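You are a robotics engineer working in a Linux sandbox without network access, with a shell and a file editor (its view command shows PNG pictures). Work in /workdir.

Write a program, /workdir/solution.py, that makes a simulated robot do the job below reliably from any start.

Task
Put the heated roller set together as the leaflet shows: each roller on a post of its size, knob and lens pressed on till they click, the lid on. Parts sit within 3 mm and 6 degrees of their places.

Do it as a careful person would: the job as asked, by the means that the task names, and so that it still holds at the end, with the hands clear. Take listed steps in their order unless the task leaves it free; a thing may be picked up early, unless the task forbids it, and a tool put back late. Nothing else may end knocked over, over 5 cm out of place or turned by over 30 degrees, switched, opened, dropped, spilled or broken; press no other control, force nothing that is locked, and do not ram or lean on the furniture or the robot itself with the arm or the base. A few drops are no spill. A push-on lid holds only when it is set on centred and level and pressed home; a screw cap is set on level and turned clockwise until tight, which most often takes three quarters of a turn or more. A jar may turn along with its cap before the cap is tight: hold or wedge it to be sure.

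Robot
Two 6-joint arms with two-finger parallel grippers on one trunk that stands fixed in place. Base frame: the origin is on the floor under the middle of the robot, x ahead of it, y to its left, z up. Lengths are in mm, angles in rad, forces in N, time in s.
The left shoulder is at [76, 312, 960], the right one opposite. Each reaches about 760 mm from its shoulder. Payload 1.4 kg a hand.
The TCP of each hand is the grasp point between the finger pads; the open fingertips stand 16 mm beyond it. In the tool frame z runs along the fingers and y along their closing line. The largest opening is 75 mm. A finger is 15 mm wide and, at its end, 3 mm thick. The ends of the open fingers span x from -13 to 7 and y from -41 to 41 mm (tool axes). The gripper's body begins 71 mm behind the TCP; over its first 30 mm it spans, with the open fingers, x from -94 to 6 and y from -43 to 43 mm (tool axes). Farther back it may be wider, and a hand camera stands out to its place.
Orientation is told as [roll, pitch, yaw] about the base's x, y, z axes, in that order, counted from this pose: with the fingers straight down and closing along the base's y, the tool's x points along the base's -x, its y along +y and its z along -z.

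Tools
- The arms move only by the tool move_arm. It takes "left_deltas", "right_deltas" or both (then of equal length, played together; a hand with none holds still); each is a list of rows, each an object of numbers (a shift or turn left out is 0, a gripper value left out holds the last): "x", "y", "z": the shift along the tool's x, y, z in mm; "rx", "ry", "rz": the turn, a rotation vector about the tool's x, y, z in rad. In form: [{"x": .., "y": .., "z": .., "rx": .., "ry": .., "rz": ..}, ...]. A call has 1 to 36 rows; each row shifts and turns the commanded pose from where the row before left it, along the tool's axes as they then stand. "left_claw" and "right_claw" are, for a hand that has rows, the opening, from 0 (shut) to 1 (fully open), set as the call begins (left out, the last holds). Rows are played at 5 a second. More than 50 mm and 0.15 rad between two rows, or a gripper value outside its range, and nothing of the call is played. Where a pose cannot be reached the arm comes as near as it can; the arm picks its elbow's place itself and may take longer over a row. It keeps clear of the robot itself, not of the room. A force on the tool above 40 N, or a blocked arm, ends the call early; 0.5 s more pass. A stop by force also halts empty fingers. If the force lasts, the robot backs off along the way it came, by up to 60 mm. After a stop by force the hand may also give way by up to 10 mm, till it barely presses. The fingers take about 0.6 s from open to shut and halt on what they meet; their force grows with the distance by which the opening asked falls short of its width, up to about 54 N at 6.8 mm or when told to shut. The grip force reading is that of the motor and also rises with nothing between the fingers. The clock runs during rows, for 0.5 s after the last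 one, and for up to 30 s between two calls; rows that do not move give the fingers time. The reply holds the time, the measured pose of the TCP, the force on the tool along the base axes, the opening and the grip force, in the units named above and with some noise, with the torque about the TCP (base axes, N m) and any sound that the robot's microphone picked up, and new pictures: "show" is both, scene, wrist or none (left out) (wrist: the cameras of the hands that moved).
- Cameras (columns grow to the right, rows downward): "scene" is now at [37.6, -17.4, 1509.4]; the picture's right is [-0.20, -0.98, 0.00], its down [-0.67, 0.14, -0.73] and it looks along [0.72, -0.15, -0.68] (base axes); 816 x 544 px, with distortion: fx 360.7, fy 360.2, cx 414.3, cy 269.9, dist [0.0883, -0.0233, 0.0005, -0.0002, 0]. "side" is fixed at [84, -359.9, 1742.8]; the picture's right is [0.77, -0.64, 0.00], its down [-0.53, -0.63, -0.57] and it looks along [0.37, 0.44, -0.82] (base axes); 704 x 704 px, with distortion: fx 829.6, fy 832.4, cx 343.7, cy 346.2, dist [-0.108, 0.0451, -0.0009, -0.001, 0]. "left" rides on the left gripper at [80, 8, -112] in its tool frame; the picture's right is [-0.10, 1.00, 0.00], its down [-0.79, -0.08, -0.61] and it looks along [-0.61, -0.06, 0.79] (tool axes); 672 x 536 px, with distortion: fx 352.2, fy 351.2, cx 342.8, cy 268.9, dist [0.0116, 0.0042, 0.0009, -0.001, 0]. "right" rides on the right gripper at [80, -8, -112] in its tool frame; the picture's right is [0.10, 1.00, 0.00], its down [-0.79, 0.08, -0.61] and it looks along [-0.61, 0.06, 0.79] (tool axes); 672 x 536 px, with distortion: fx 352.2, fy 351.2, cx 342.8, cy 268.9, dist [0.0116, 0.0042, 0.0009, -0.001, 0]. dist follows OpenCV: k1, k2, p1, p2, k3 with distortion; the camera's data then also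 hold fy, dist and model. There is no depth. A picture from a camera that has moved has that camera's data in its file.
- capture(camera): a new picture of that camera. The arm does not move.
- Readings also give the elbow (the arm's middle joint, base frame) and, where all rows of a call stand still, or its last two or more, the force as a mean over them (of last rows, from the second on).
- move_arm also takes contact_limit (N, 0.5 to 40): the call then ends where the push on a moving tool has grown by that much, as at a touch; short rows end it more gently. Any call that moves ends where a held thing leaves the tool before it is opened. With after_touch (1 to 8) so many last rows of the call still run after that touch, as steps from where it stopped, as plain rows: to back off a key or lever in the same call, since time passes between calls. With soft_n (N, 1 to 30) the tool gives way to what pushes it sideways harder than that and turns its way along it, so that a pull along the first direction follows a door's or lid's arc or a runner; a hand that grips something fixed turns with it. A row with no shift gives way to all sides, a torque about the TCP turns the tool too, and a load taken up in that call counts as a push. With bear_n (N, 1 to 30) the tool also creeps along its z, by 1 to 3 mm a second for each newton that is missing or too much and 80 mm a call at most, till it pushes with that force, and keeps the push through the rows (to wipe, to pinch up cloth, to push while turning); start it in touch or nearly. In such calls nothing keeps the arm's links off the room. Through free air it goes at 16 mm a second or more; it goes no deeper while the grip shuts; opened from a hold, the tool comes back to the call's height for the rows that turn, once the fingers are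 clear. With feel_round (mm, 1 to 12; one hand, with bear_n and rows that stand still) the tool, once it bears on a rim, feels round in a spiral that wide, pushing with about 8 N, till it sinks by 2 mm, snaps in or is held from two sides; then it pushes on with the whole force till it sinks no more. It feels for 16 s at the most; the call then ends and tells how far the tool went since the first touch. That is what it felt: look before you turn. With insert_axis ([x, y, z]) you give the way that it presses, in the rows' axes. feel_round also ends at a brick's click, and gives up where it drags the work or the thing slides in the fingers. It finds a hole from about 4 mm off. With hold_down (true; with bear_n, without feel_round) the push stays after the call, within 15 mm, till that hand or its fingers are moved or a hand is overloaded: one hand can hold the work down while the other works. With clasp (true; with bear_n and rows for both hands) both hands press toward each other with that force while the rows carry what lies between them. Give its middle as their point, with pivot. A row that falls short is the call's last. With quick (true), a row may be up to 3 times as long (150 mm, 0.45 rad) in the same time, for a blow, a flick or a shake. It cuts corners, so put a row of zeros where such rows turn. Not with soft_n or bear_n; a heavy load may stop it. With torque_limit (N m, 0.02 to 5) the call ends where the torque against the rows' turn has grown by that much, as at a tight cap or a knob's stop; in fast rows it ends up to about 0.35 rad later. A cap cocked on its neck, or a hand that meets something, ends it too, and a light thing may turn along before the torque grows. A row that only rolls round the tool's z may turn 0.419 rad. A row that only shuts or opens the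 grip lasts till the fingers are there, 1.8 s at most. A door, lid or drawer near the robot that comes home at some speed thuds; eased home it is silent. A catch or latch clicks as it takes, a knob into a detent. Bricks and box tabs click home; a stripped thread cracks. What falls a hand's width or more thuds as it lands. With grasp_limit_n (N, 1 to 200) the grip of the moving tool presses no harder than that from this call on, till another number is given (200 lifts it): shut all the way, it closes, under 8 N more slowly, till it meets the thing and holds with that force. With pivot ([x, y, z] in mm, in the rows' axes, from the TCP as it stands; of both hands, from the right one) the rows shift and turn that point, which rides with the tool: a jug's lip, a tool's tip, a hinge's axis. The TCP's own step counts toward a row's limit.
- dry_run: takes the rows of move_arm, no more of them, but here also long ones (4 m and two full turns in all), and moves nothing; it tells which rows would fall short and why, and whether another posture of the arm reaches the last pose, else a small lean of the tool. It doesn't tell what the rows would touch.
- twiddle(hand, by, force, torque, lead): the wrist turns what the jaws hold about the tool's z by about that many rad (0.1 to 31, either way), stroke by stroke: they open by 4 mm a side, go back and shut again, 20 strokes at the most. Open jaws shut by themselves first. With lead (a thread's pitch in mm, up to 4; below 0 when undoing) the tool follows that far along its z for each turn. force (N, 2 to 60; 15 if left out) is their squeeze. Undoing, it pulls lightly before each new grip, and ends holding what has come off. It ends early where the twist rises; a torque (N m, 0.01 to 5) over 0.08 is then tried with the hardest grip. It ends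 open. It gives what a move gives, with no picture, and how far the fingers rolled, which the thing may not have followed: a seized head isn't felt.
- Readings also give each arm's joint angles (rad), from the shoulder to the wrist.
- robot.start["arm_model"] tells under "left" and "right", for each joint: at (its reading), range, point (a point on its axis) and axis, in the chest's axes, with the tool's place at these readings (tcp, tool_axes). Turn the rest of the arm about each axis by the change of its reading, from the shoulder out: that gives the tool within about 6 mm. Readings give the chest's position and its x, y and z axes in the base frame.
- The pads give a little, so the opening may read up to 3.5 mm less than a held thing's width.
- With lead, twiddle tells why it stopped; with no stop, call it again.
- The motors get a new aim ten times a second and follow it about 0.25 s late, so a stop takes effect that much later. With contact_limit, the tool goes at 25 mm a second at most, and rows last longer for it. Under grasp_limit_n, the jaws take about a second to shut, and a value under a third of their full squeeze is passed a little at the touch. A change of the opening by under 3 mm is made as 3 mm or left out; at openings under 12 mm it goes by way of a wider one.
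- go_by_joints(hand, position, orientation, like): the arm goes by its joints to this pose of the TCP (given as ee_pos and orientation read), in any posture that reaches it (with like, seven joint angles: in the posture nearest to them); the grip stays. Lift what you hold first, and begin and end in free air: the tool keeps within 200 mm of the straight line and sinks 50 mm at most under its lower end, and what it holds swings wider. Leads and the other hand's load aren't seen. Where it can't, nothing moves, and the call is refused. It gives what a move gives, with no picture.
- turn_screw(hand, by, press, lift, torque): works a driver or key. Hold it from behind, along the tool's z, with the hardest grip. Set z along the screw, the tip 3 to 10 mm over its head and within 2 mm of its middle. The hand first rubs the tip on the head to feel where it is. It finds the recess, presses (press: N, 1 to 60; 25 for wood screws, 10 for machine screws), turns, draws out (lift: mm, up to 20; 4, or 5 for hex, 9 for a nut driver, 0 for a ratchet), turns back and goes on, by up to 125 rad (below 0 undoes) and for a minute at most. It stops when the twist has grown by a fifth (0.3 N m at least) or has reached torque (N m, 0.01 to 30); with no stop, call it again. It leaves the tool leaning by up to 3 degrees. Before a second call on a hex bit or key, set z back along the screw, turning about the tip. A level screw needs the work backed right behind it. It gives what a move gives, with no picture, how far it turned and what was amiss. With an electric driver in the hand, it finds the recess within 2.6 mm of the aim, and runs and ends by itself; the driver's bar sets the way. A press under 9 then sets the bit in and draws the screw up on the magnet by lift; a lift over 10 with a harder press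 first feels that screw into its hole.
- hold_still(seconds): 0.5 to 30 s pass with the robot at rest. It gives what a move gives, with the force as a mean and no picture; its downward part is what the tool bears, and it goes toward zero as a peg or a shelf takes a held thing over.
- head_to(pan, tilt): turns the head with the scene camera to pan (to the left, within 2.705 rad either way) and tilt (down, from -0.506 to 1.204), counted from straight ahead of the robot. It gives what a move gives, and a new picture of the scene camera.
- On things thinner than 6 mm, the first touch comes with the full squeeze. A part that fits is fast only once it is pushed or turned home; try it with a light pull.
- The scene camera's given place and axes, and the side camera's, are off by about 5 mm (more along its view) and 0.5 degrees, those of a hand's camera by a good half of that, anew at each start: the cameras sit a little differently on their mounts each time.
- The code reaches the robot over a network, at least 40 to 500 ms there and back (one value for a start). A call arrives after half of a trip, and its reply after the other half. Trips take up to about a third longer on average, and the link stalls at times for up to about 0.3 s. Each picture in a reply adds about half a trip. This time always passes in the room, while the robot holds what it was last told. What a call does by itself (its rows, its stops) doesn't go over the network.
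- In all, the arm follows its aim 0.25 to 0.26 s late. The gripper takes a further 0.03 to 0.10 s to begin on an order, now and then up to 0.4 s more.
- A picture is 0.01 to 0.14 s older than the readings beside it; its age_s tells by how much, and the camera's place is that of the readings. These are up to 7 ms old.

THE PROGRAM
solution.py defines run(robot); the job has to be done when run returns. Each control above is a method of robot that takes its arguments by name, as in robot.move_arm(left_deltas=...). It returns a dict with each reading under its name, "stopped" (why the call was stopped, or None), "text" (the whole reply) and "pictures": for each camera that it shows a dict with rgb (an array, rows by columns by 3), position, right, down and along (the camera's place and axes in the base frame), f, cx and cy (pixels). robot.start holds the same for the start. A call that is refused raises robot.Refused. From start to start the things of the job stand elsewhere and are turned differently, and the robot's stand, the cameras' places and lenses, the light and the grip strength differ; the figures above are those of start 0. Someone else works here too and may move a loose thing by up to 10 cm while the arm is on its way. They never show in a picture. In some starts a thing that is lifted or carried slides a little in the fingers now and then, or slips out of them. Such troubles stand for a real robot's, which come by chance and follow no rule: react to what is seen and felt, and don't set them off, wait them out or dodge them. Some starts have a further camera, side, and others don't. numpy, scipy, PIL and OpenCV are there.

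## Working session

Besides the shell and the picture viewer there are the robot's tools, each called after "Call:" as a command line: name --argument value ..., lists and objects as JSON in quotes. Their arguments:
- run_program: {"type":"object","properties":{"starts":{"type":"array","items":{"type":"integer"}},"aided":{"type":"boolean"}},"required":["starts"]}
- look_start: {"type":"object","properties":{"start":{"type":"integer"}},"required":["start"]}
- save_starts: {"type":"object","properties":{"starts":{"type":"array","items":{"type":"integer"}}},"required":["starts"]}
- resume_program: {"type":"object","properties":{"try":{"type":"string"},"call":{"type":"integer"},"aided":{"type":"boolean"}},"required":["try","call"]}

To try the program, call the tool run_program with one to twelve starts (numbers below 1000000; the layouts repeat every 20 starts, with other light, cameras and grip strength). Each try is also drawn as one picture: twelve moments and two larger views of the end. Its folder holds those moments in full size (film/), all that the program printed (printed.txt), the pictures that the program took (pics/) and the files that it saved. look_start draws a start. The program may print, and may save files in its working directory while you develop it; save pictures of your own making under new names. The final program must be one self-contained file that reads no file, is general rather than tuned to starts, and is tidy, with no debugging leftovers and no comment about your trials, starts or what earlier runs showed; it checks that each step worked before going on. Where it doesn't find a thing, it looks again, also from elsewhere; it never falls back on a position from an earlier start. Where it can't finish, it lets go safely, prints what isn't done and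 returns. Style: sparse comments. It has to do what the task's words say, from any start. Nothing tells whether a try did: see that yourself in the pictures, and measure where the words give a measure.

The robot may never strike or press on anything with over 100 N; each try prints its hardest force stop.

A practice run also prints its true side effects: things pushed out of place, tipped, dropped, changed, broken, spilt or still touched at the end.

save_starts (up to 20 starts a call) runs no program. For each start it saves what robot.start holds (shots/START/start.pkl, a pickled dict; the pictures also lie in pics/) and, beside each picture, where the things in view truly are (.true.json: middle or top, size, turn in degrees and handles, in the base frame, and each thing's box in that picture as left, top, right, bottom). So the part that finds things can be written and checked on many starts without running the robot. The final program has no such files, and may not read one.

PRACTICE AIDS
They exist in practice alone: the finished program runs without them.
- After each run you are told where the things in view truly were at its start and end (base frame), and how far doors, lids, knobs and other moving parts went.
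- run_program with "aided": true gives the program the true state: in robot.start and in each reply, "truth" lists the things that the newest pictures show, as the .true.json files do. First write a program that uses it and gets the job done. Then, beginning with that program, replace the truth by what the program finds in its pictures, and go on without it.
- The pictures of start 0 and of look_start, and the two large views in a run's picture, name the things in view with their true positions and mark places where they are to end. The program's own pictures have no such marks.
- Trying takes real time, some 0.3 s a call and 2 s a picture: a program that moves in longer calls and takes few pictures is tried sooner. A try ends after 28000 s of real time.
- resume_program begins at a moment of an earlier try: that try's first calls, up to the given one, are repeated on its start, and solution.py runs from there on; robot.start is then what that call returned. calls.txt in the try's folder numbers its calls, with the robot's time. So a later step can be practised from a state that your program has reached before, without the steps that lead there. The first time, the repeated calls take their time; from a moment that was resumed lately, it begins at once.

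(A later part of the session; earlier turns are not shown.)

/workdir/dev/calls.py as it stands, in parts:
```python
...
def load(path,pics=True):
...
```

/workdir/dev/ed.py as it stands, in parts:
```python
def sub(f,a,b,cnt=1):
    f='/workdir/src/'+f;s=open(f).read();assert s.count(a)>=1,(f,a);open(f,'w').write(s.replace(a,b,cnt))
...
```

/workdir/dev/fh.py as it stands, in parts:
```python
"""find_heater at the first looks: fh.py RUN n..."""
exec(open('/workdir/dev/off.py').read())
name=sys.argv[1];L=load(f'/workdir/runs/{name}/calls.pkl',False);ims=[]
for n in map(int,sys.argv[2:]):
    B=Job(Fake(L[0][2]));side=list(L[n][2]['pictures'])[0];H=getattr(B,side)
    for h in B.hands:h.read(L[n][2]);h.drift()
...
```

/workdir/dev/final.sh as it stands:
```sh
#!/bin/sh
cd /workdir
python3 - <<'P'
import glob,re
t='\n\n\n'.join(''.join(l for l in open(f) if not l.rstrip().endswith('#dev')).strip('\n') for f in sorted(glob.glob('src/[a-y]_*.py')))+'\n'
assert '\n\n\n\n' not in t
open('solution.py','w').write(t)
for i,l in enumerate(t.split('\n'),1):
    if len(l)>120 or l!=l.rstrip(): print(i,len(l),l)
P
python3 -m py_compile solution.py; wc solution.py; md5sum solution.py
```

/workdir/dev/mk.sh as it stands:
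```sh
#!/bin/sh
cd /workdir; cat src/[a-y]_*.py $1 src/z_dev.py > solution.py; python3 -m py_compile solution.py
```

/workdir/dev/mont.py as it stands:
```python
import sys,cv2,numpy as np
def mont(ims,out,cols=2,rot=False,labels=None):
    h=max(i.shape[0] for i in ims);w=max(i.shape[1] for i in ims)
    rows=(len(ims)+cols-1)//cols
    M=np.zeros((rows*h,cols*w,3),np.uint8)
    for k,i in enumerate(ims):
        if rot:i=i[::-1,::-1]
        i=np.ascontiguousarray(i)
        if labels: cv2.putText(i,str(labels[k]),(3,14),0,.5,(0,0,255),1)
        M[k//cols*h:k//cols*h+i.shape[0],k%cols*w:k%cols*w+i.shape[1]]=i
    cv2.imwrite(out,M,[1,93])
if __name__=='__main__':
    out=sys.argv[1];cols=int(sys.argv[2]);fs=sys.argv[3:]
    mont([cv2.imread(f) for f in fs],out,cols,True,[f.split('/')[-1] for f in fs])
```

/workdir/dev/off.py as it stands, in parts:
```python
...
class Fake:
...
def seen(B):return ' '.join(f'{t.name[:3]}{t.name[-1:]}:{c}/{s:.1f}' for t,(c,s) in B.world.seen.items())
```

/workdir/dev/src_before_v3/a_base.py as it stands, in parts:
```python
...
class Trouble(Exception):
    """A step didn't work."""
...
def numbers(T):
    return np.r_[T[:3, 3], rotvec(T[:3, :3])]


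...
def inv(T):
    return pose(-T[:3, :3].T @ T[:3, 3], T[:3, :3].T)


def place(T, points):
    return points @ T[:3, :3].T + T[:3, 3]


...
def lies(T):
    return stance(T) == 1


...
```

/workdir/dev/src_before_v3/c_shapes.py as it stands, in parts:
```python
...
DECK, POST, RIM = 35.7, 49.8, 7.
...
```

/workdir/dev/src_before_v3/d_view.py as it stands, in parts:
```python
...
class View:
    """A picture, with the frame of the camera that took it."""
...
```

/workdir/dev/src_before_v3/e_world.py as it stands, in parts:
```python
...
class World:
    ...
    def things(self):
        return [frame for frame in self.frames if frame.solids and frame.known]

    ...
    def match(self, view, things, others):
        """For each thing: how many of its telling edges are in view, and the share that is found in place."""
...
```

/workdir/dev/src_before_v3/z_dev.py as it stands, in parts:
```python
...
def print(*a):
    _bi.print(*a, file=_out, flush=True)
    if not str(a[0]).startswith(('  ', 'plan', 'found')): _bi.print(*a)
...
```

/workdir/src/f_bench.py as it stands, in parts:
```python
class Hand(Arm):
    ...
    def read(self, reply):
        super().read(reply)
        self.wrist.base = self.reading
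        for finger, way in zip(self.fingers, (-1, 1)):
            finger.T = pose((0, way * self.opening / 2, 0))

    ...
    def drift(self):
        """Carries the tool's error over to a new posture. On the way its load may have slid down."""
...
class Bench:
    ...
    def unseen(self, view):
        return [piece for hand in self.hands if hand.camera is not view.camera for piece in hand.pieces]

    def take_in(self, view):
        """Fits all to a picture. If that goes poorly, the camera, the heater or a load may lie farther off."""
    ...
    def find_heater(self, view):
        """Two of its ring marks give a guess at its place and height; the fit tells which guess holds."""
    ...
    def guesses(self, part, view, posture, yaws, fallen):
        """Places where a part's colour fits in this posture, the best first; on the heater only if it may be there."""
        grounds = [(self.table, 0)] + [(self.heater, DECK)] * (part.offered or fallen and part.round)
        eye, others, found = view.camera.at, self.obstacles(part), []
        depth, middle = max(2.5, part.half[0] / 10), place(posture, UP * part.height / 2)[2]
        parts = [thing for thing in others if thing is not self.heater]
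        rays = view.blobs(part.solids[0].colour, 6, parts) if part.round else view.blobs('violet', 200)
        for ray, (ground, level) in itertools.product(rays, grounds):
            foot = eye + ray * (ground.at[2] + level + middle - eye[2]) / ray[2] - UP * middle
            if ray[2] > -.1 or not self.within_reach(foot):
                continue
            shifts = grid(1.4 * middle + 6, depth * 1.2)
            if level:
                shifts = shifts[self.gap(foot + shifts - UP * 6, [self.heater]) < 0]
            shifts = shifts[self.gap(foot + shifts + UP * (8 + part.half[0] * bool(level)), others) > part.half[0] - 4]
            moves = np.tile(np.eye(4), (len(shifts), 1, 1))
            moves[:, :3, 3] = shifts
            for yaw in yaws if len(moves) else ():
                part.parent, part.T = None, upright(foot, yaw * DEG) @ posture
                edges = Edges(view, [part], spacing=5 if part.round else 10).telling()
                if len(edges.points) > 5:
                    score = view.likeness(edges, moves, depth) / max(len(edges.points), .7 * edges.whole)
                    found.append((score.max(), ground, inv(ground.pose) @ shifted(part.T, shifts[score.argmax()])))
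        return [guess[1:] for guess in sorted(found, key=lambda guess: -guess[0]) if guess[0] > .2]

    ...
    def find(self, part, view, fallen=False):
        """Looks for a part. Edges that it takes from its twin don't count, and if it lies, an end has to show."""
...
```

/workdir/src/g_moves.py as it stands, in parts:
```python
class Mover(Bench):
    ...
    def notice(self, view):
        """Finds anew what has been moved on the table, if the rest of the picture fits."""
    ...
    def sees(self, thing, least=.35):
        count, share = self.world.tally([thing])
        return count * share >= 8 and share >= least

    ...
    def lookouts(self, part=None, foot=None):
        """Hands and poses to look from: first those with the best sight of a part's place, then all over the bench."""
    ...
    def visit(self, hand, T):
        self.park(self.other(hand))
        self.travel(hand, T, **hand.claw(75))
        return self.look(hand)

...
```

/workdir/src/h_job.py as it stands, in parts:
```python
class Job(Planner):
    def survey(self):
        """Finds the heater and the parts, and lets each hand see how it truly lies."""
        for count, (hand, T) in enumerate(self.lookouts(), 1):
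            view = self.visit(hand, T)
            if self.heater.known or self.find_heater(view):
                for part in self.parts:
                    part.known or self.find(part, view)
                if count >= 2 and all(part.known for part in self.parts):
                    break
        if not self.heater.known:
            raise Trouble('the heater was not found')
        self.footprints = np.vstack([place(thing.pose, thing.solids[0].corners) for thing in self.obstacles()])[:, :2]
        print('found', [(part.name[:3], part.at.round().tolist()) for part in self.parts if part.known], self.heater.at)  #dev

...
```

```bash
cd /workdir; cat > /tmp/e2.py <<'EOF'
exec(open('dev/ed.py').read())
sub('h_job.py','''        """Finds the heater and the parts, and lets each hand see how it truly lies."""
        for count, (hand, T) in enumerate(self.lookouts(), 1):
            view = self.visit(hand, T)
            if self.heater.known or self.find_heater(view):
                for part in self.parts:
                    part.known or self.find(part, view)
                if count >= 2 and all(part.known for part in self.parts):
                    break
        if not self.heater.known:
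            raise Trouble('the heater was not found')
''','''        """Finds the heater, then the parts beside it, and lets each hand see how it truly lies."""
        if not any(self.find_heater(self.visit(hand, T)) for hand, T in self.lookouts()):
            raise Trouble('the heater was not found')
        for count, (hand, T) in enumerate(self.lookouts(), 1):
            view = self.visit(hand, T)
            for part in self.parts if self.sees(self.heater) else ():
                if not part.known:
                    self.find(part, view)
            if count >= 2 and all(part.known for part in self.parts):
                break
''')
EOF
python3 /tmp/e2.py; cat > dev/fh2.py <<'EOF'
exec(open('/workdir/dev/off.py').read())
name=sys.argv[1];L=load(f'/workdir/runs/{name}/calls.pkl',False);ims=[]
B=Job(Fake(L[0][2]))
for n in map(int,sys.argv[2:]):
    side=list(L[n][2]['pictures'])[0];H=getattr(B,side)
    for h in B.hands:h.read(L[n][2]);h.drift()
    p=dict(L[n][2]['pictures'][side]);rgb=p['rgb']=cv2.imdecode(p['rgb'],1);v=View(p,H.camera)
    if not B.heater.known: print(n,B.find_heater(v));continue
    B.take_in(v);B.notice(v)
    for part in B.parts if B.sees(B.heater) else ():
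        part.known or B.find(part,v)
    B.world.seen=B.world.match(v,B.world.things(),B.unseen(v))
    print(n,side,numbers(inv(H.reading)@H.tool.pose)*np.r_[1,1,1,57,57,57],H.tool.T[:3,3],B.heater.at,seen(B))
    print([(p.name[:3],place(inv(B.heater.pose),p.at)[:2].round().tolist()) for p in B.parts if p.known])
EOF
python3 dev/fh2.py 034_start72 15 3 6 23 25
```

```text
15 True
3 left [16.4  6.8  2.2 -0.8  3.4  1.4] [0.6 2.1 1.1] [624.5 159.8 744.6] :50/0.9 :51/0.8 hear:74/0.8 larr:54/0.9 larr:54/0.9 medr:51/0.9 medr:49/0.9 smar:46/0.9 smar:45/0.9 pinp:30/1.0 lens:19/1.0 lidd:85/0.9
[('lar', [-135.0, 27.0]), ('lar', [-135.0, 97.0]), ('med', [-134.0, -41.0]), ('med', [-134.0, -106.0]), ('sma', [-133.0, -206.0]), ('sma', [-133.0, -264.0]), ('pin', [-133.0, -359.0]), ('len', [-73.0, -362.0]), ('lid', [25.0, -270.0])]
6 right [ 6.5  1.4  0.1 -0.9  0.8  0.1] [ 1.  -0.1 -0. ] [628.1 167.8 746. ] :54/0.8 :51/0.8 hear:63/0.9 larr:45/0.9 larr:38/0.9 medr:46/1.0 medr:49/0.9 smar:49/0.9 smar:49/1.0 pinp:47/1.0 lens:12/1.0 knob:23/1.0 lidd:148/1.0
[('lar', [-135.0, 27.0]), ('lar', [-135.0, 97.0]), ('med', [-135.0, -41.0]), ('med', [-134.0, -105.0]), ('sma', [-134.0, -206.0]), ('sma', [-134.0, -264.0]), ('pin', [-134.0, -358.0]), ('len', [-74.0, -361.0]), ('kno', [-84.0, -301.0]), ('lid', [25.0, -270.0])]
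23 left [17.   5.5 -0.9 -0.3  3.4  0.2] [-0.   0.8  1.2] [627.9 167.6 746.8] :51/0.8 :52/0.8 hear:69/0.7 larr:104/1.0 larr:102/1.0 medr:40/1.0 lidd:40/0.8
[('lar', [-135.0, 27.0]), ('lar', [-135.0, 97.0]), ('med', [-135.0, -41.0]), ('med', [-134.0, -105.0]), ('sma', [-134.0, -206.0]), ('sma', [-134.0, -264.0]), ('pin', [-134.0, -358.0]), ('len', [-74.0, -361.0]), ('kno', [-84.0, -301.0]), ('lid', [25.0, -270.0])]
25 left [17.   7.8 -1.3 -0.4  3.4  0. ] [-0.3  2.8  1.4] [627.5 167.9 746.9] :51/0.8 :52/0.8 larr:75/1.0 larr:128/1.0 medr:54/1.0 lidd:49/0.9
[('lar', [-135.0, 27.0]), ('lar', [-135.0, 97.0]), ('med', [-135.0, -41.0]), ('med', [-134.0, -105.0]), ('sma', [-134.0, -206.0]), ('sma', [-134.0, -264.0]), ('pin', [-134.0, -358.0]), ('len', [-74.0, -361.0]), ('kno', [-84.0, -301.0]), ('lid', [25.0, -270.0])]
```

```bash
cd /workdir; dev/final.sh; dev/mk.sh
```

```text
 1658 10233 82323 solution.py
4ac70cb411c4dc6b40ef73dde1a163f8  solution.py
```

Call:
run_program --starts '[78,79,80,81,82,83,84,85,86,87,88,89]'

```text
start 78: the program ran to its end; ended at 826 s after 339 calls; force stops 0; side effects: none; picture: runs/035_start78/film.png
truly, at the start (base frame, mm): large roller middle [503.0, 257.0, 779.0], turned 180.0 degrees; large roller middle [503.0, 187.0, 779.0], turned 180.0 degrees; medium roller middle [503.0, 119.0, 779.0], turned 180.0 degrees; medium roller middle [503.0, 55.0, 779.0], turned 180.0 degrees; small roller middle [503.0, -45.0, 779.0], turned 180.0 degrees; small roller middle [503.0, -103.0, 779.0], turned 180.0 degrees; pin cup middle [503.0, -197.0, 774.0], turned 180.0 degrees; roller lid middle [661.0, -110.0, 793.0], turned -90.0 degrees; heat knob middle [553.0, -140.0, 757.0], turned 180.0 degrees; lamp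 lens middle [563.0, -200.0, 758.0], turned 180.0 degrees; green work board middle [575.0, 25.0, 744.0], turned -90.0 degrees; roller heater middle [638.0, 160.0, 791.0], turned -90.0 degrees
truly, at the end (base frame, mm): large roller middle [685.0, 228.0, 815.0], turned 180.0 degrees; large roller middle [624.0, 228.0, 815.0], turned -174.0 degrees; medium roller middle [685.0, 178.0, 815.0], turned -159.0 degrees; medium roller middle [624.0, 178.0, 815.0], turned -154.0 degrees; small roller middle [685.0, 134.0, 815.0], turned -146.0 degrees; small roller middle [625.0, 134.0, 815.0], turned -143.0 degrees; pin cup middle [655.0, 90.0, 810.0], turned -121.0 degrees; roller lid middle [654.0, 160.0, 829.0], turned -90.0 degrees; heat knob middle [573.0, 100.0, 793.0], turned -161.0 degrees; lamp lens middle [574.0, 235.0, 794.0], turned -130.0 degrees
The roller set is put together.
calls 339 clock 826.1 real 1015 cpu 97

start 79: the program ran to its end; ended at 200 s after 82 calls; force stops 0; side effects: none; picture: runs/035_start79/film.png
truly, at the start (base frame, mm): large roller middle [503.0, 257.0, 779.0], turned 180.0 degrees; large roller middle [503.0, 187.0, 779.0], turned 180.0 degrees; medium roller middle [503.0, 119.0, 779.0], turned 180.0 degrees; medium roller middle [503.0, 55.0, 779.0], turned 180.0 degrees; small roller middle [503.0, -45.0, 779.0], turned 180.0 degrees; small roller middle [503.0, -103.0, 779.0], turned 180.0 degrees; pin cup middle [503.0, -197.0, 774.0], turned 180.0 degrees; roller lid middle [661.0, -110.0, 793.0], turned -90.0 degrees; heat knob middle [553.0, -140.0, 757.0], turned 180.0 degrees; lamp lens middle [563.0, -200.0, 758.0], turned 180.0 degrees; hair towel middle [576.0, 576.0, 763.0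], its own corners [[556.0, 567.0, 745.0], [682.0, 479.0, 748.0], [667.0, 660.0, 745.0], [465.0, 712.0, 745.0]], 33% lying open
truly, at the end (base frame, mm): large roller middle [684.0, 227.0, 815.0], turned 180.0 degrees; large roller middle [624.0, 228.0, 815.0], turned -173.0 degrees; medium roller middle [685.0, 178.0, 815.0], turned -159.0 degrees; medium roller middle [507.0, 76.0, 764.0], turned -119.0 degrees; small roller middle [503.0, -45.0, 779.0], turned 180.0 degrees; small roller middle [503.0, -103.0, 779.0], turned 180.0 degrees; pin cup middle [503.0, -197.0, 774.0], turned 180.0 degrees; roller lid middle [661.0, -110.0, 793.0], turned -90.0 degrees; heat knob middle [553.0, -140.0, 757.0], turned 180.0 degrees; lamp lens middle [563.0, -200.0, 758.0], turned 180.0 degrees; hair towel middle [576.0, 576.0, 763.0], its own corners [[556.0, 567.0, 745.0], [682.0, 479.0, 748.0], [667.0, 660.0, 745.0], [465.0, 712.0, 745.0]], 33% lying open
Trying again: the medium roller has slipped out.
Stopped: can't multiply sequence by non-int of type 'numpy.bool'.
Not done: medium roller, small roller, small roller, pin cup, lens, knob, lid.
calls 82 clock 199.6 real 263 cpu 27

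start 80: the program ran to its end; ended at 746 s after 353 calls; force stops 0; side effects: none; picture: runs/035_start80/film.png
truly, at the start (base frame, mm): large roller middle [503.0, 257.0, 779.0], turned 180.0 degrees; large roller middle [503.0, 187.0, 779.0], turned 180.0 degrees; medium roller middle [503.0, 119.0, 779.0], turned 180.0 degrees; medium roller middle [503.0, 55.0, 779.0], turned 180.0 degrees; small roller middle [503.0, -45.0, 779.0], turned 180.0 degrees; small roller middle [503.0, -103.0, 779.0], turned 180.0 degrees; pin cup middle [503.0, -197.0, 774.0], turned 180.0 degrees; roller lid middle [661.0, -110.0, 793.0], turned -90.0 degrees; heat knob middle [553.0, -140.0, 757.0], turned 180.0 degrees; lamp lens middle [563.0, -200.0, 758.0], turned 180.0 degrees; hair towel middle [576.0, 576.0, 763.0], its own corners [[556.0, 567.0, 745.0], [682.0, 479.0, 748.0], [667.0, 660.0, 745.0], [465.0, 712.0, 745.0]], 33% lying open
truly, at the end (base frame, mm): large roller middle [685.0, 227.0, 815.0], turned 179.0 degrees; large roller middle [625.0, 227.0, 815.0], turned -171.0 degrees; medium roller middle [685.0, 178.0, 815.0], turned -158.0 degrees; medium roller middle [625.0, 177.0, 815.0], turned -153.0 degrees; small roller middle [685.0, 134.0, 815.0], turned -147.0 degrees; small roller middle [625.0, 134.0, 815.0], turned -135.0 degrees; pin cup middle [655.0, 90.0, 810.0], turned -107.0 degrees; roller lid middle [654.0, 160.0, 829.0], turned -90.0 degrees; heat knob middle [574.0, 100.0, 793.0], turned -160.0 degrees; lamp lens middle [574.0, 235.0, 794.0], turned -135.0 degrees
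Trying again: the large roller is not where it was.
Trying again: the lens has not clicked.
Trying again: the lens has not clicked.
The roller set is put together.
calls 353 clock 746.4 real 954 cpu 119

start 81: the program ran to its end; ended at 689 s after 336 calls; force stops 0; side effects: none; picture: runs/035_start81/film.png
truly, at the start (base frame, mm): large roller middle [503.0, 257.0, 779.0], turned 180.0 degrees; large roller middle [503.0, 187.0, 779.0], turned 180.0 degrees; medium roller middle [503.0, 119.0, 779.0], turned 180.0 degrees; medium roller middle [503.0, 55.0, 779.0], turned 180.0 degrees; small roller middle [503.0, -45.0, 779.0], turned 180.0 degrees; small roller middle [503.0, -103.0, 779.0], turned 180.0 degrees; pin cup middle [503.0, -197.0, 774.0], turned 180.0 degrees; roller lid middle [661.0, -110.0, 793.0], turned -90.0 degrees; heat knob middle [553.0, -140.0, 757.0], turned 180.0 degrees; lamp lens middle [563.0, -200.0, 758.0], turned 180.0 degrees; green work board middle [575.0, 25.0, 744.0], turned -90.0 degrees; roller heater middle [638.0, 160.0, 791.0], turned -90.0 degrees
truly, at the end (base frame, mm): large roller middle [685.0, 227.0, 815.0], turned 179.0 degrees; large roller middle [624.0, 228.0, 815.0], turned -175.0 degrees; medium roller middle [685.0, 178.0, 815.0], turned -159.0 degrees; medium roller middle [625.0, 178.0, 815.0], turned -153.0 degrees; small roller middle [685.0, 134.0, 815.0], turned -148.0 degrees; small roller middle [625.0, 134.0, 815.0], turned -144.0 degrees; pin cup middle [654.0, 89.0, 810.0], turned -123.0 degrees; roller lid middle [654.0, 159.0, 829.0], turned -90.0 degrees; heat knob middle [574.0, 100.0, 793.0], turned -160.0 degrees; lamp lens middle [574.0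, 235.0, 794.0], turned -135.0 degrees
The roller set is put together.
calls 336 clock 689.1 real 904 cpu 103

start 82: the program ran to its end; ended at 659 s after 324 calls; force stops 0; side effects: none; picture: runs/035_start82/film.png
truly, at the start (base frame, mm): large roller middle [503.0, 257.0, 779.0], turned 180.0 degrees; large roller middle [503.0, 187.0, 779.0], turned 180.0 degrees; medium roller middle [503.0, 119.0, 779.0], turned 180.0 degrees; medium roller middle [503.0, 55.0, 779.0], turned 180.0 degrees; small roller middle [503.0, -45.0, 779.0], turned 180.0 degrees; small roller middle [503.0, -103.0, 779.0], turned 180.0 degrees; pin cup middle [503.0, -197.0, 774.0], turned 180.0 degrees; roller lid middle [661.0, -110.0, 793.0], turned -90.0 degrees; heat knob middle [553.0, -140.0, 757.0], turned 180.0 degrees; lamp lens middle [563.0, -200.0, 758.0], turned 180.0 degrees; hair towel middle [576.0, 576.0, 763.0], its own corners [[556.0, 567.0, 745.0], [682.0, 479.0, 748.0], [667.0, 660.0, 745.0], [465.0, 712.0, 745.0]], 33% lying open
truly, at the end (base frame, mm): large roller middle [684.0, 228.0, 815.0], turned -179.0 degrees; large roller middle [624.0, 228.0, 815.0], turned -172.0 degrees; medium roller middle [685.0, 178.0, 815.0], turned -158.0 degrees; medium roller middle [625.0, 178.0, 815.0], turned -153.0 degrees; small roller middle [685.0, 134.0, 815.0], turned -147.0 degrees; small roller middle [625.0, 134.0, 815.0], turned -144.0 degrees; pin cup middle [655.0, 90.0, 810.0], turned -107.0 degrees; roller lid middle [654.0, 160.0, 829.0], turned -90.0 degrees; heat knob middle [573.0, 100.0, 793.0], turned -160.0 degrees; lamp lens middle [573.0, 235.0, 794.0], turned -129.0 degrees; hair towel middle [576.0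, 576.0, 763.0], its own corners [[556.0, 567.0, 745.0], [682.0, 479.0, 748.0], [667.0, 660.0, 745.0], [465.0, 712.0, 745.0]], 33% lying open
The roller set is put together.
calls 324 clock 659.3 real 830 cpu 104

start 83: the program ran to its end; ended at 79 s after 34 calls; force stops 0; side effects: none; picture: runs/035_start83/film.png
truly, at the start (base frame, mm): large roller middle [503.0, 257.0, 779.0], turned 180.0 degrees; large roller middle [503.0, 187.0, 779.0], turned 180.0 degrees; medium roller middle [503.0, 119.0, 779.0], turned 180.0 degrees; medium roller middle [503.0, 55.0, 779.0], turned 180.0 degrees; small roller middle [503.0, -45.0, 779.0], turned 180.0 degrees; small roller middle [503.0, -103.0, 779.0], turned 180.0 degrees; pin cup middle [503.0, -197.0, 774.0], turned 180.0 degrees; roller lid middle [661.0, -110.0, 793.0], turned -90.0 degrees; heat knob middle [553.0, -140.0, 757.0], turned 180.0 degrees; lamp lens middle [563.0, -200.0, 758.0], turned 180.0 degrees; hair towel middle [576.0, 576.0, 763.0], its own corners [[556.0, 567.0, 745.0], [682.0, 479.0, 748.0], [667.0, 660.0, 745.0], [465.0, 712.0, 745.0]], 33% lying open
truly, at the end (base frame, mm): large roller middle [685.0, 227.0, 815.0], turned 179.0 degrees; large roller middle [456.0, 224.0, 779.0], turned 178.0 degrees; medium roller middle [503.0, 119.0, 779.0], turned 180.0 degrees; medium roller middle [503.0, 55.0, 779.0], turned 180.0 degrees; small roller middle [503.0, -45.0, 779.0], turned 180.0 degrees; small roller middle [503.0, -103.0, 779.0], turned 180.0 degrees; pin cup middle [503.0, -197.0, 774.0], turned 180.0 degrees; roller lid middle [661.0, -110.0, 793.0], turned -90.0 degrees; heat knob middle [553.0, -140.0, 757.0], turned 180.0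 degrees; lamp lens middle [563.0, -200.0, 758.0], turned 180.0 degrees; hair towel middle [576.0, 576.0, 763.0], its own corners [[556.0, 567.0, 745.0], [682.0, 479.0, 748.0], [667.0, 660.0, 745.0], [465.0, 712.0, 745.0]], 33% lying open
Trying again: the large roller is not where it was.
Stopped: can't multiply sequence by non-int of type 'numpy.bool'.
Not done: large roller, medium roller, medium roller, small roller, small roller, pin cup, lens, knob, lid.
calls 34 clock 79.1 real 97 cpu 16

start 84: the program ran to its end; ended at 691 s after 324 calls; force stops 0; side effects: none; picture: runs/035_start84/film.png
truly, at the start (base frame, mm): large roller middle [503.0, 257.0, 779.0], turned 180.0 degrees; large roller middle [503.0, 187.0, 779.0], turned 180.0 degrees; medium roller middle [503.0, 119.0, 779.0], turned 180.0 degrees; medium roller middle [503.0, 55.0, 779.0], turned 180.0 degrees; small roller middle [503.0, -45.0, 779.0], turned 180.0 degrees; small roller middle [503.0, -103.0, 779.0], turned 180.0 degrees; pin cup middle [503.0, -197.0, 774.0], turned 180.0 degrees; roller lid middle [661.0, -110.0, 793.0], turned -90.0 degrees; heat knob middle [553.0, -140.0, 757.0], turned 180.0 degrees; lamp lens middle [563.0, -200.0, 758.0], turned 180.0 degrees; hair towel middle [576.0, 576.0, 763.0], its own corners [[556.0, 567.0, 745.0], [682.0, 479.0, 748.0], [667.0, 660.0, 745.0], [465.0, 712.0, 745.0]], 33% lying open
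truly, at the end (base frame, mm): large roller middle [684.0, 228.0, 815.0], turned -179.0 degrees; large roller middle [625.0, 228.0, 815.0], turned -172.0 degrees; medium roller middle [685.0, 178.0, 815.0], turned -158.0 degrees; medium roller middle [625.0, 178.0, 815.0], turned -153.0 degrees; small roller middle [685.0, 134.0, 815.0], turned -147.0 degrees; small roller middle [625.0, 134.0, 815.0], turned -144.0 degrees; pin cup middle [655.0, 90.0, 810.0], turned -160.0 degrees; roller lid middle [654.0, 159.0, 829.0], turned -90.0 degrees; heat knob middle [574.0, 100.0, 793.0], turned -160.0 degrees; lamp lens middle [574.0, 235.0, 794.0], turned -131.0 degrees; hair towel middle [576.0, 576.0, 763.0], its own corners [[556.0, 567.0, 745.0], [682.0, 479.0, 748.0], [667.0, 660.0, 745.0], [465.0, 712.0, 745.0]], 33% lying open
Trying again: the large roller is not where it was.
The roller set is put together.
calls 324 clock 691.0 real 895 cpu 112

start 85: the program ran to its end; ended at 654 s after 324 calls; force stops 0; side effects: none; picture: runs/035_start85/film.png
truly, at the start (base frame, mm): large roller middle [503.0, 257.0, 779.0], turned 180.0 degrees; large roller middle [503.0, 187.0, 779.0], turned 180.0 degrees; medium roller middle [503.0, 119.0, 779.0], turned 180.0 degrees; medium roller middle [503.0, 55.0, 779.0], turned 180.0 degrees; small roller middle [503.0, -45.0, 779.0], turned 180.0 degrees; small roller middle [503.0, -103.0, 779.0], turned 180.0 degrees; pin cup middle [503.0, -197.0, 774.0], turned 180.0 degrees; roller lid middle [661.0, -110.0, 793.0], turned -90.0 degrees; heat knob middle [553.0, -140.0, 757.0], turned 180.0 degrees; lamp lens middle [563.0, -200.0, 758.0], turned 180.0 degrees; hair towel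 middle [576.0, 576.0, 763.0], its own corners [[556.0, 567.0, 745.0], [682.0, 479.0, 748.0], [667.0, 660.0, 745.0], [465.0, 712.0, 745.0]], 33% lying open
truly, at the end (base frame, mm): large roller middle [684.0, 227.0, 815.0], turned 178.0 degrees; large roller middle [624.0, 228.0, 815.0], turned -173.0 degrees; medium roller middle [685.0, 178.0, 815.0], turned -158.0 degrees; medium roller middle [625.0, 178.0, 815.0], turned -153.0 degrees; small roller middle [684.0, 134.0, 815.0], turned -147.0 degrees; small roller middle [625.0, 134.0, 815.0], turned -144.0 degrees; pin cup middle [655.0, 90.0, 810.0], turned -107.0 degrees; roller lid middle [654.0, 159.0, 829.0], turned -89.0 degrees; heat knob middle [573.0, 100.0, 793.0], turned -159.0 degrees; lamp lens middle [573.0, 235.0, 794.0], turned -131.0 degrees; hair towel middle [576.0, 576.0, 763.0], its own corners [[556.0, 567.0, 745.0], [682.0, 479.0, 748.0], [667.0, 660.0, 745.0], [465.0, 712.0, 745.0]], 33% lying open
The roller set is put together.
calls 324 clock 653.7 real 802 cpu 102

start 86: the program ran to its end; ended at 693 s after 343 calls; force stops 0; side effects: none; picture: runs/035_start86/film.png
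truly, at the start (base frame, mm): large roller middle [503.0, 257.0, 779.0], turned 180.0 degrees; large roller middle [503.0, 187.0, 779.0], turned 180.0 degrees; medium roller middle [503.0, 119.0, 779.0], turned 180.0 degrees; medium roller middle [503.0, 55.0, 779.0], turned 180.0 degrees; small roller middle [503.0, -45.0, 779.0], turned 180.0 degrees; small roller middle [503.0, -103.0, 779.0], turned 180.0 degrees; pin cup middle [503.0, -197.0, 774.0], turned 180.0 degrees; roller lid middle [661.0, -110.0, 793.0], turned -90.0 degrees; heat knob middle [553.0, -140.0, 757.0], turned 180.0 degrees; lamp lens middle [563.0, -200.0, 758.0], turned 180.0 degrees; green work board middle [575.0, 25.0, 744.0], turned -90.0 degrees; roller heater middle [638.0, 160.0, 791.0], turned -90.0 degrees
truly, at the end (base frame, mm): large roller middle [684.0, 228.0, 815.0], turned 179.0 degrees; large roller middle [625.0, 228.0, 815.0], turned -173.0 degrees; medium roller middle [685.0, 178.0, 815.0], turned -159.0 degrees; medium roller middle [625.0, 178.0, 815.0], turned -153.0 degrees; small roller middle [684.0, 134.0, 815.0], turned -147.0 degrees; small roller middle [624.0, 133.0, 815.0], turned -144.0 degrees; pin cup middle [655.0, 90.0, 810.0], turned -160.0 degrees; roller lid middle [655.0, 160.0, 829.0], turned -90.0 degrees; heat knob middle [573.0, 100.0, 793.0], turned -159.0 degrees; lamp lens middle [573.0, 235.0, 794.0], turned -129.0 degrees; hair towel middle [576.0, 576.0, 763.0], its own corners [[556.0, 567.0, 745.0], [682.0, 479.0, 748.0], [667.0, 660.0, 745.0], [465.0, 712.0, 745.0]], 33% lying open
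The roller set is put together.
calls 343 clock 692.7 real 908 cpu 106

start 87: the program ran to its end; ended at 715 s after 319 calls; force stops 0; side effects: none; picture: runs/035_start87/film.png
truly, at the start (base frame, mm): large roller middle [503.0, 257.0, 779.0], turned 180.0 degrees; large roller middle [503.0, 187.0, 779.0], turned 180.0 degrees; medium roller middle [503.0, 119.0, 779.0], turned 180.0 degrees; medium roller middle [503.0, 55.0, 779.0], turned 180.0 degrees; small roller middle [503.0, -45.0, 779.0], turned 180.0 degrees; small roller middle [503.0, -103.0, 779.0], turned 180.0 degrees; pin cup middle [503.0, -197.0, 774.0], turned 180.0 degrees; roller lid middle [661.0, -110.0, 793.0], turned -90.0 degrees; heat knob middle [553.0, -140.0, 757.0], turned 180.0 degrees; lamp lens middle [563.0, -200.0, 758.0], turned 180.0 degrees; hair towel middle [576.0, 576.0, 763.0], its own corners [[556.0, 567.0, 745.0], [682.0, 479.0, 748.0], [667.0, 660.0, 745.0], [465.0, 712.0, 745.0]], 33% lying open
truly, at the end (base frame, mm): large roller middle [684.0, 227.0, 815.0], turned -178.0 degrees; large roller middle [624.0, 228.0, 815.0], turned -173.0 degrees; medium roller middle [685.0, 178.0, 815.0], turned -158.0 degrees; medium roller middle [625.0, 178.0, 815.0], turned -153.0 degrees; small roller middle [684.0, 134.0, 815.0], turned -146.0 degrees; small roller middle [624.0, 134.0, 815.0], turned -144.0 degrees; pin cup middle [655.0, 90.0, 810.0], turned -105.0 degrees; roller lid middle [654.0, 159.0, 829.0], turned -90.0 degrees; heat knob middle [573.0, 100.0, 793.0], turned -160.0 degrees; lamp lens middle [573.0, 235.0, 794.0], turned -132.0 degrees; hair towel middle [576.0, 576.0, 763.0], its own corners [[556.0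, 567.0, 745.0], [682.0, 479.0, 748.0], [667.0, 660.0, 745.0], [465.0, 712.0, 745.0]], 33% lying open
Trying again: the fingers do not get round the lid.
The roller set is put together.
calls 319 clock 714.9 real 919 cpu 107

start 88: the program ran to its end; ended at 189 s after 95 calls; force stops 0; side effects: none; picture: runs/035_start88/film.png
truly, at the start (base frame, mm): large roller middle [503.0, 257.0, 779.0], turned 180.0 degrees; large roller middle [503.0, 187.0, 779.0], turned 180.0 degrees; medium roller middle [503.0, 119.0, 779.0], turned 180.0 degrees; medium roller middle [503.0, 55.0, 779.0], turned 180.0 degrees; small roller middle [503.0, -45.0, 779.0], turned 180.0 degrees; small roller middle [503.0, -103.0, 779.0], turned 180.0 degrees; pin cup middle [503.0, -197.0, 774.0], turned 180.0 degrees; roller lid middle [661.0, -110.0, 793.0], turned -90.0 degrees; heat knob middle [553.0, -140.0, 757.0], turned 180.0 degrees; lamp lens middle [563.0, -200.0, 758.0], turned 180.0 degrees; roller heater middle [638.0, 160.0, 791.0], turned -90.0 degrees; green work board middle [575.0, 25.0, 744.0], turned -90.0 degrees
truly, at the end (base frame, mm): large roller middle [501.0, 263.0, 779.0], turned -180.0 degrees; large roller middle [503.0, 187.0, 779.0], turned 180.0 degrees; medium roller middle [503.0, 119.0, 779.0], turned 180.0 degrees; medium roller middle [503.0, 55.0, 779.0], turned 180.0 degrees; small roller middle [503.0, -45.0, 779.0], turned 180.0 degrees; small roller middle [503.0, -103.0, 779.0], turned 180.0 degrees; pin cup middle [503.0, -197.0, 774.0], turned 180.0 degrees; roller lid middle [661.0, -110.0, 793.0], turned -90.0 degrees; heat knob middle [553.0, -140.0, 757.0], turned 180.0 degrees; lamp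 lens middle [563.0, -200.0, 758.0], turned 180.0 degrees
Trying again: the heater is not where it was.
Trying again: the large roller does not go in.
Stopped: can't multiply sequence by non-int of type 'numpy.bool'.
Not done: large roller, large roller, medium roller, medium roller, small roller, small roller, pin cup, lens, knob, lid.
calls 95 clock 189.3 real 277 cpu 24

start 89: the program ran to its end; ended at 712 s after 320 calls; force stops 0; side effects: none; picture: runs/035_start89/film.png
truly, at the start (base frame, mm): large roller middle [503.0, 257.0, 779.0], turned 180.0 degrees; large roller middle [503.0, 187.0, 779.0], turned 180.0 degrees; medium roller middle [503.0, 119.0, 779.0], turned 180.0 degrees; medium roller middle [503.0, 55.0, 779.0], turned 180.0 degrees; small roller middle [503.0, -45.0, 779.0], turned 180.0 degrees; small roller middle [503.0, -103.0, 779.0], turned 180.0 degrees; pin cup middle [503.0, -197.0, 774.0], turned 180.0 degrees; roller lid middle [661.0, -110.0, 793.0], turned -90.0 degrees; heat knob middle [553.0, -140.0, 757.0], turned 180.0 degrees; lamp lens middle [563.0, -200.0, 758.0], turned 180.0 degrees; roller heater middle [638.0, 160.0, 791.0], turned -90.0 degrees; green work board middle [575.0, 25.0, 744.0], turned -90.0 degrees
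truly, at the end (base frame, mm): large roller middle [685.0, 227.0, 815.0], turned 179.0 degrees; large roller middle [624.0, 228.0, 815.0], turned -175.0 degrees; medium roller middle [685.0, 178.0, 815.0], turned -159.0 degrees; medium roller middle [625.0, 178.0, 815.0], turned -153.0 degrees; small roller middle [685.0, 134.0, 815.0], turned -146.0 degrees; small roller middle [625.0, 133.0, 815.0], turned -143.0 degrees; pin cup middle [654.0, 90.0, 810.0], turned -106.0 degrees; roller lid middle [654.0, 159.0, 829.0], turned -90.0 degrees; heat knob middle [573.0, 100.0, 793.0], turned -159.0 degrees; lamp lens middle [573.0, 235.0, 794.0], turned -137.0 degrees; hair towel middle [576.0, 576.0, 763.0], its own corners [[556.0, 567.0, 745.0], [682.0, 479.0, 748.0], [667.0, 660.0, 745.0], [465.0, 712.0, 745.0]], 33% lying open
Trying again: the lens is not where it was.
The roller set is put together.
calls 320 clock 712.3 real 888 cpu 109
```

```bash
cd /workdir; cat > /tmp/e3.py <<'EOF'
exec(open('dev/ed.py').read())
sub('f_bench.py','''        grounds = [(self.table, 0)] + [(self.heater, DECK)] * (part.offered or fallen and part.round)
''','''        grounds = [(self.table, 0), (self.heater, DECK)][:2 if part.offered or fallen and part.round else 1]
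''')
EOF
python3 /tmp/e3.py; cut -c1-200 runs/035_start88/log.txt | grep -v "align\|opening\|grasp" | head -70
```

```text
    look #5 l [-10.6  -3.2  -3.9   1.   -3.6  -1.9] [-0.2  0.2 -0.2] hea:88/0.9
    look #8 r [ 2.  -4.5  1.9  1.1  2.   2.8] [-1.  -0.6 -0.1] hea:84/0.7 lar:45/1.0 lar:40/0.9 med:45/1.0 med:48/0.9 sma:49/0.9 sma:49/0.9 pin:45/1.0 len:12/1.0 lid:144/1.0
found [('lar', [509.0, 187.0, 748.0]), ('lar', [511.0, 257.0, 748.0]), ('med', [508.0, 119.0, 748.0]), ('med', [508.0, 55.0, 748.0]), ('sma', [506.0, -46.0, 748.0]), ('sma', [505.0, -104.0, 748.0]), (
plan large roller left 3.5 [52.  -4.9 -6.5] False
    look #11 l [-12.3  -0.7  -2.8   1.   -3.8  -1. ] [-0.   0.3 -1.7] hea:9/0.9 lar:87/1.0 lar:88/1.0 med:29/1.0 lid:39/0.8
    look #13 l [-12.6  -0.7  -2.8   0.9  -3.9  -1. ] [-0.2  0.5 -2. ] lar:78/1.0 lar:93/1.0 med:30/1.0 lid:35/0.8
    look #16 l [-12.9  -0.7  -2.7   1.   -4.   -1.1] [-0.3  0.5 -2. ] lar:111/1.0 lar:115/1.0 med:44/1.0 lid:26/0.9
    look #18 l [-14.   -0.3  -4.7   0.8  -3.5  -1. ] [-0.3  0.5 -1.5] hea:3/0.0 lar:114/1.0
    look #21 l [-14.3  -0.3  -4.4   0.8  -3.5  -1.1] [-0.3  0.5 -1.5] hea:22/0.2 lar:113/0.9
Trying again: the heater is not where it was.
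    look #23 l [-13.   -3.1  -2.4   1.3  -4.   -0.8] [-0.2 -1.9 -1.5] lar:80/1.0 lar:114/1.0 med:35/0.9 lid:30/0.8
    down [ 1.  -2.9 -0.7] [-0.4  0.1] [ 1.2 -0.3  2.7]
    look #29 l [-12.8  -2.3  -2.7   1.2  -4.1  -1. ] [ 0.2 -1.  -1.6] lar:78/1.0 lar:62/1.0 med:27/1.0 lid:29/1.0
    look #31 l [-12.5  -3.3   0.1   0.5  -4.1  -0.8] [ 0.2 -1.1  1.9] hea:154/0.9 lid:54/0.9
plan large roller left 4.1 [60.  -4.7 -6.8] False
    look #33 l [-14.3  -3.7  -0.6   1.1  -4.   -0.9] [-0.3 -1.4 -0.7] lar:53/0.9 lar:48/1.0 med:25/1.0 lid:33/0.9
    look #35 l [-15.3  -1.9  -0.3   1.1  -4.1  -1.1] [-1.1  0.4 -0.3] lar:82/1.0 lar:99/1.0 med:26/1.0 lid:21/1.0
    look #38 l [-15.6  -1.9  -0.3   1.2  -4.1  -1.1] [-1.2  0.4 -0.4] lar:109/1.0 lar:113/0.9 med:41/1.0 lid:10/1.0
    look #40 l [-16.   -2.4  -0.6   1.3  -4.   -1.1] [-1.1  0.3  0.2] lar:113/1.0
    look #43 l [-16.5  -1.3  -1.4   1.4  -3.8  -1.1] [-1.5  1.4 -0.8] hea:5/0.0 lar:112/1.0
    dipped [ 0.9  1.2 -5.7]
    threaded [ 4.2  1.5 47.2]
     took turn_camera 162 184
    look #49 l [-10.   -2.4  -5.1   0.4  -3.2  -2.1] [ 4.1  0.5 -5.1] hea:29/0.7 lar:113/1.0
    look #52 l [-10.5  -2.4  -4.8   0.3  -3.5  -1.5] [ 3.6  0.7 -4.8] hea:4/0.2 lar:113/1.0
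    dipped [ 2.7 -0.6 -3.5]
    threaded [ 8.9 -0.9 51.8]
    look #59 l [-10.1  -2.3  -4.4   0.3  -3.5  -1.1] [ 4.2  0.5 -4.4] hea:7/0.0 lar:114/1.0
    dipped [ 1.1  0.1 -4.4]
    threaded [ 8.9 -1.6 50.5]
    look #65 l [-10.4  -2.7  -3.6   0.5  -3.9  -1. ] [ 3.9  0.2 -3.6] lar:114/1.0
    dipped [ 0.3  0.  -4.7]
    threaded [10.  -1.1 49.8]
    look #71 l [-10.1  -2.9  -3.4   0.7  -3.8  -1. ] [ 4.3  0.  -3.5] hea:7/0.0 lar:113/1.0
    dipped [ 3.  -0.2 -4.7]
    threaded [ 9.1 -0.7 49.7]
    look #78 l [-10.5  -3.1  -2.7   0.6  -4.   -1. ] [ 3.8 -0.1 -2.9] hea:4/0.0 lar:113/1.0
    dipped [ 1.9  0.4 -5. ]
    threaded [ 8.5 -1.7 49.7]
Trying again: the large roller does not go in.
    look #84 l [-14.4  -4.2   0.3   1.3  -3.9  -1. ] [-0.4 -1.5 -0.5] lar:109/1.0 lar:113/0.9 med:38/1.0 lid:12/1.0
    down [ 1.9 -3.4 -1. ] [-0.3  0.4] [ 0.2 -0.1  1.2]
    look #90 l [-14.2  -3.   -0.1   1.2  -3.9  -1.2] [ 0.1 -0.2 -0.7] lar:47/1.0 lar:43/1.0 med:5/0.8 lid:23/1.0
    look #92 l [-13.5  -4.6   1.1   0.5  -4.1  -0.9] [ 0.5 -0.9  1.2] hea:149/0.9 lid:58/0.9
    look #94 l [-15.2  -2.6   0.2   0.4  -4.2  -0.4] [-1.3  0.4 -0.1] hea:99/0.9 lar:61/0.9 med:61/1.0 med:56/0.9 sma:11/1.0 lid:61/1.0
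Stopped: can't multiply sequence by non-int of type 'numpy.bool'.
Not done: large roller, large roller, medium roller, medium roller, small roller, small roller, pin cup, lens, knob, lid.
calls 95 clock 189.3 real 277 cpu 24
```

```bash
cd /workdir/runs/035_start88; python3 /workdir/dev/mont.py /workdir/v/a.jpg 2 o018.jpg o021.jpg o043.jpg o049.jpg; for f in /workdir/runs/03[2345]_start*/log.txt; do echo -n "$(grep -m1 '^plan large' $f | awk '{print $6}' | tr -d '[') "; done; echo; grep -c "heater is not" /workdir/runs/0[23]*_start*/log.txt | grep -v ":0"
```

```text
48. 48. 48. 44. 52. 44. 44. 48. 44. 48. 48. 48. 48. 48. 48. 48. 44. 48. 48. 48. 44. 48. 48. 48. 48. 44. 52. 44. 44. 48. 44. 48. 48. 48. 48. 48. 44. 48. 48. 48. 44. 48. 48. 48. 48. 44. 52. 48. 
/workdir/runs/034_start68/log.txt:1
/workdir/runs/035_start88/log.txt:1
```

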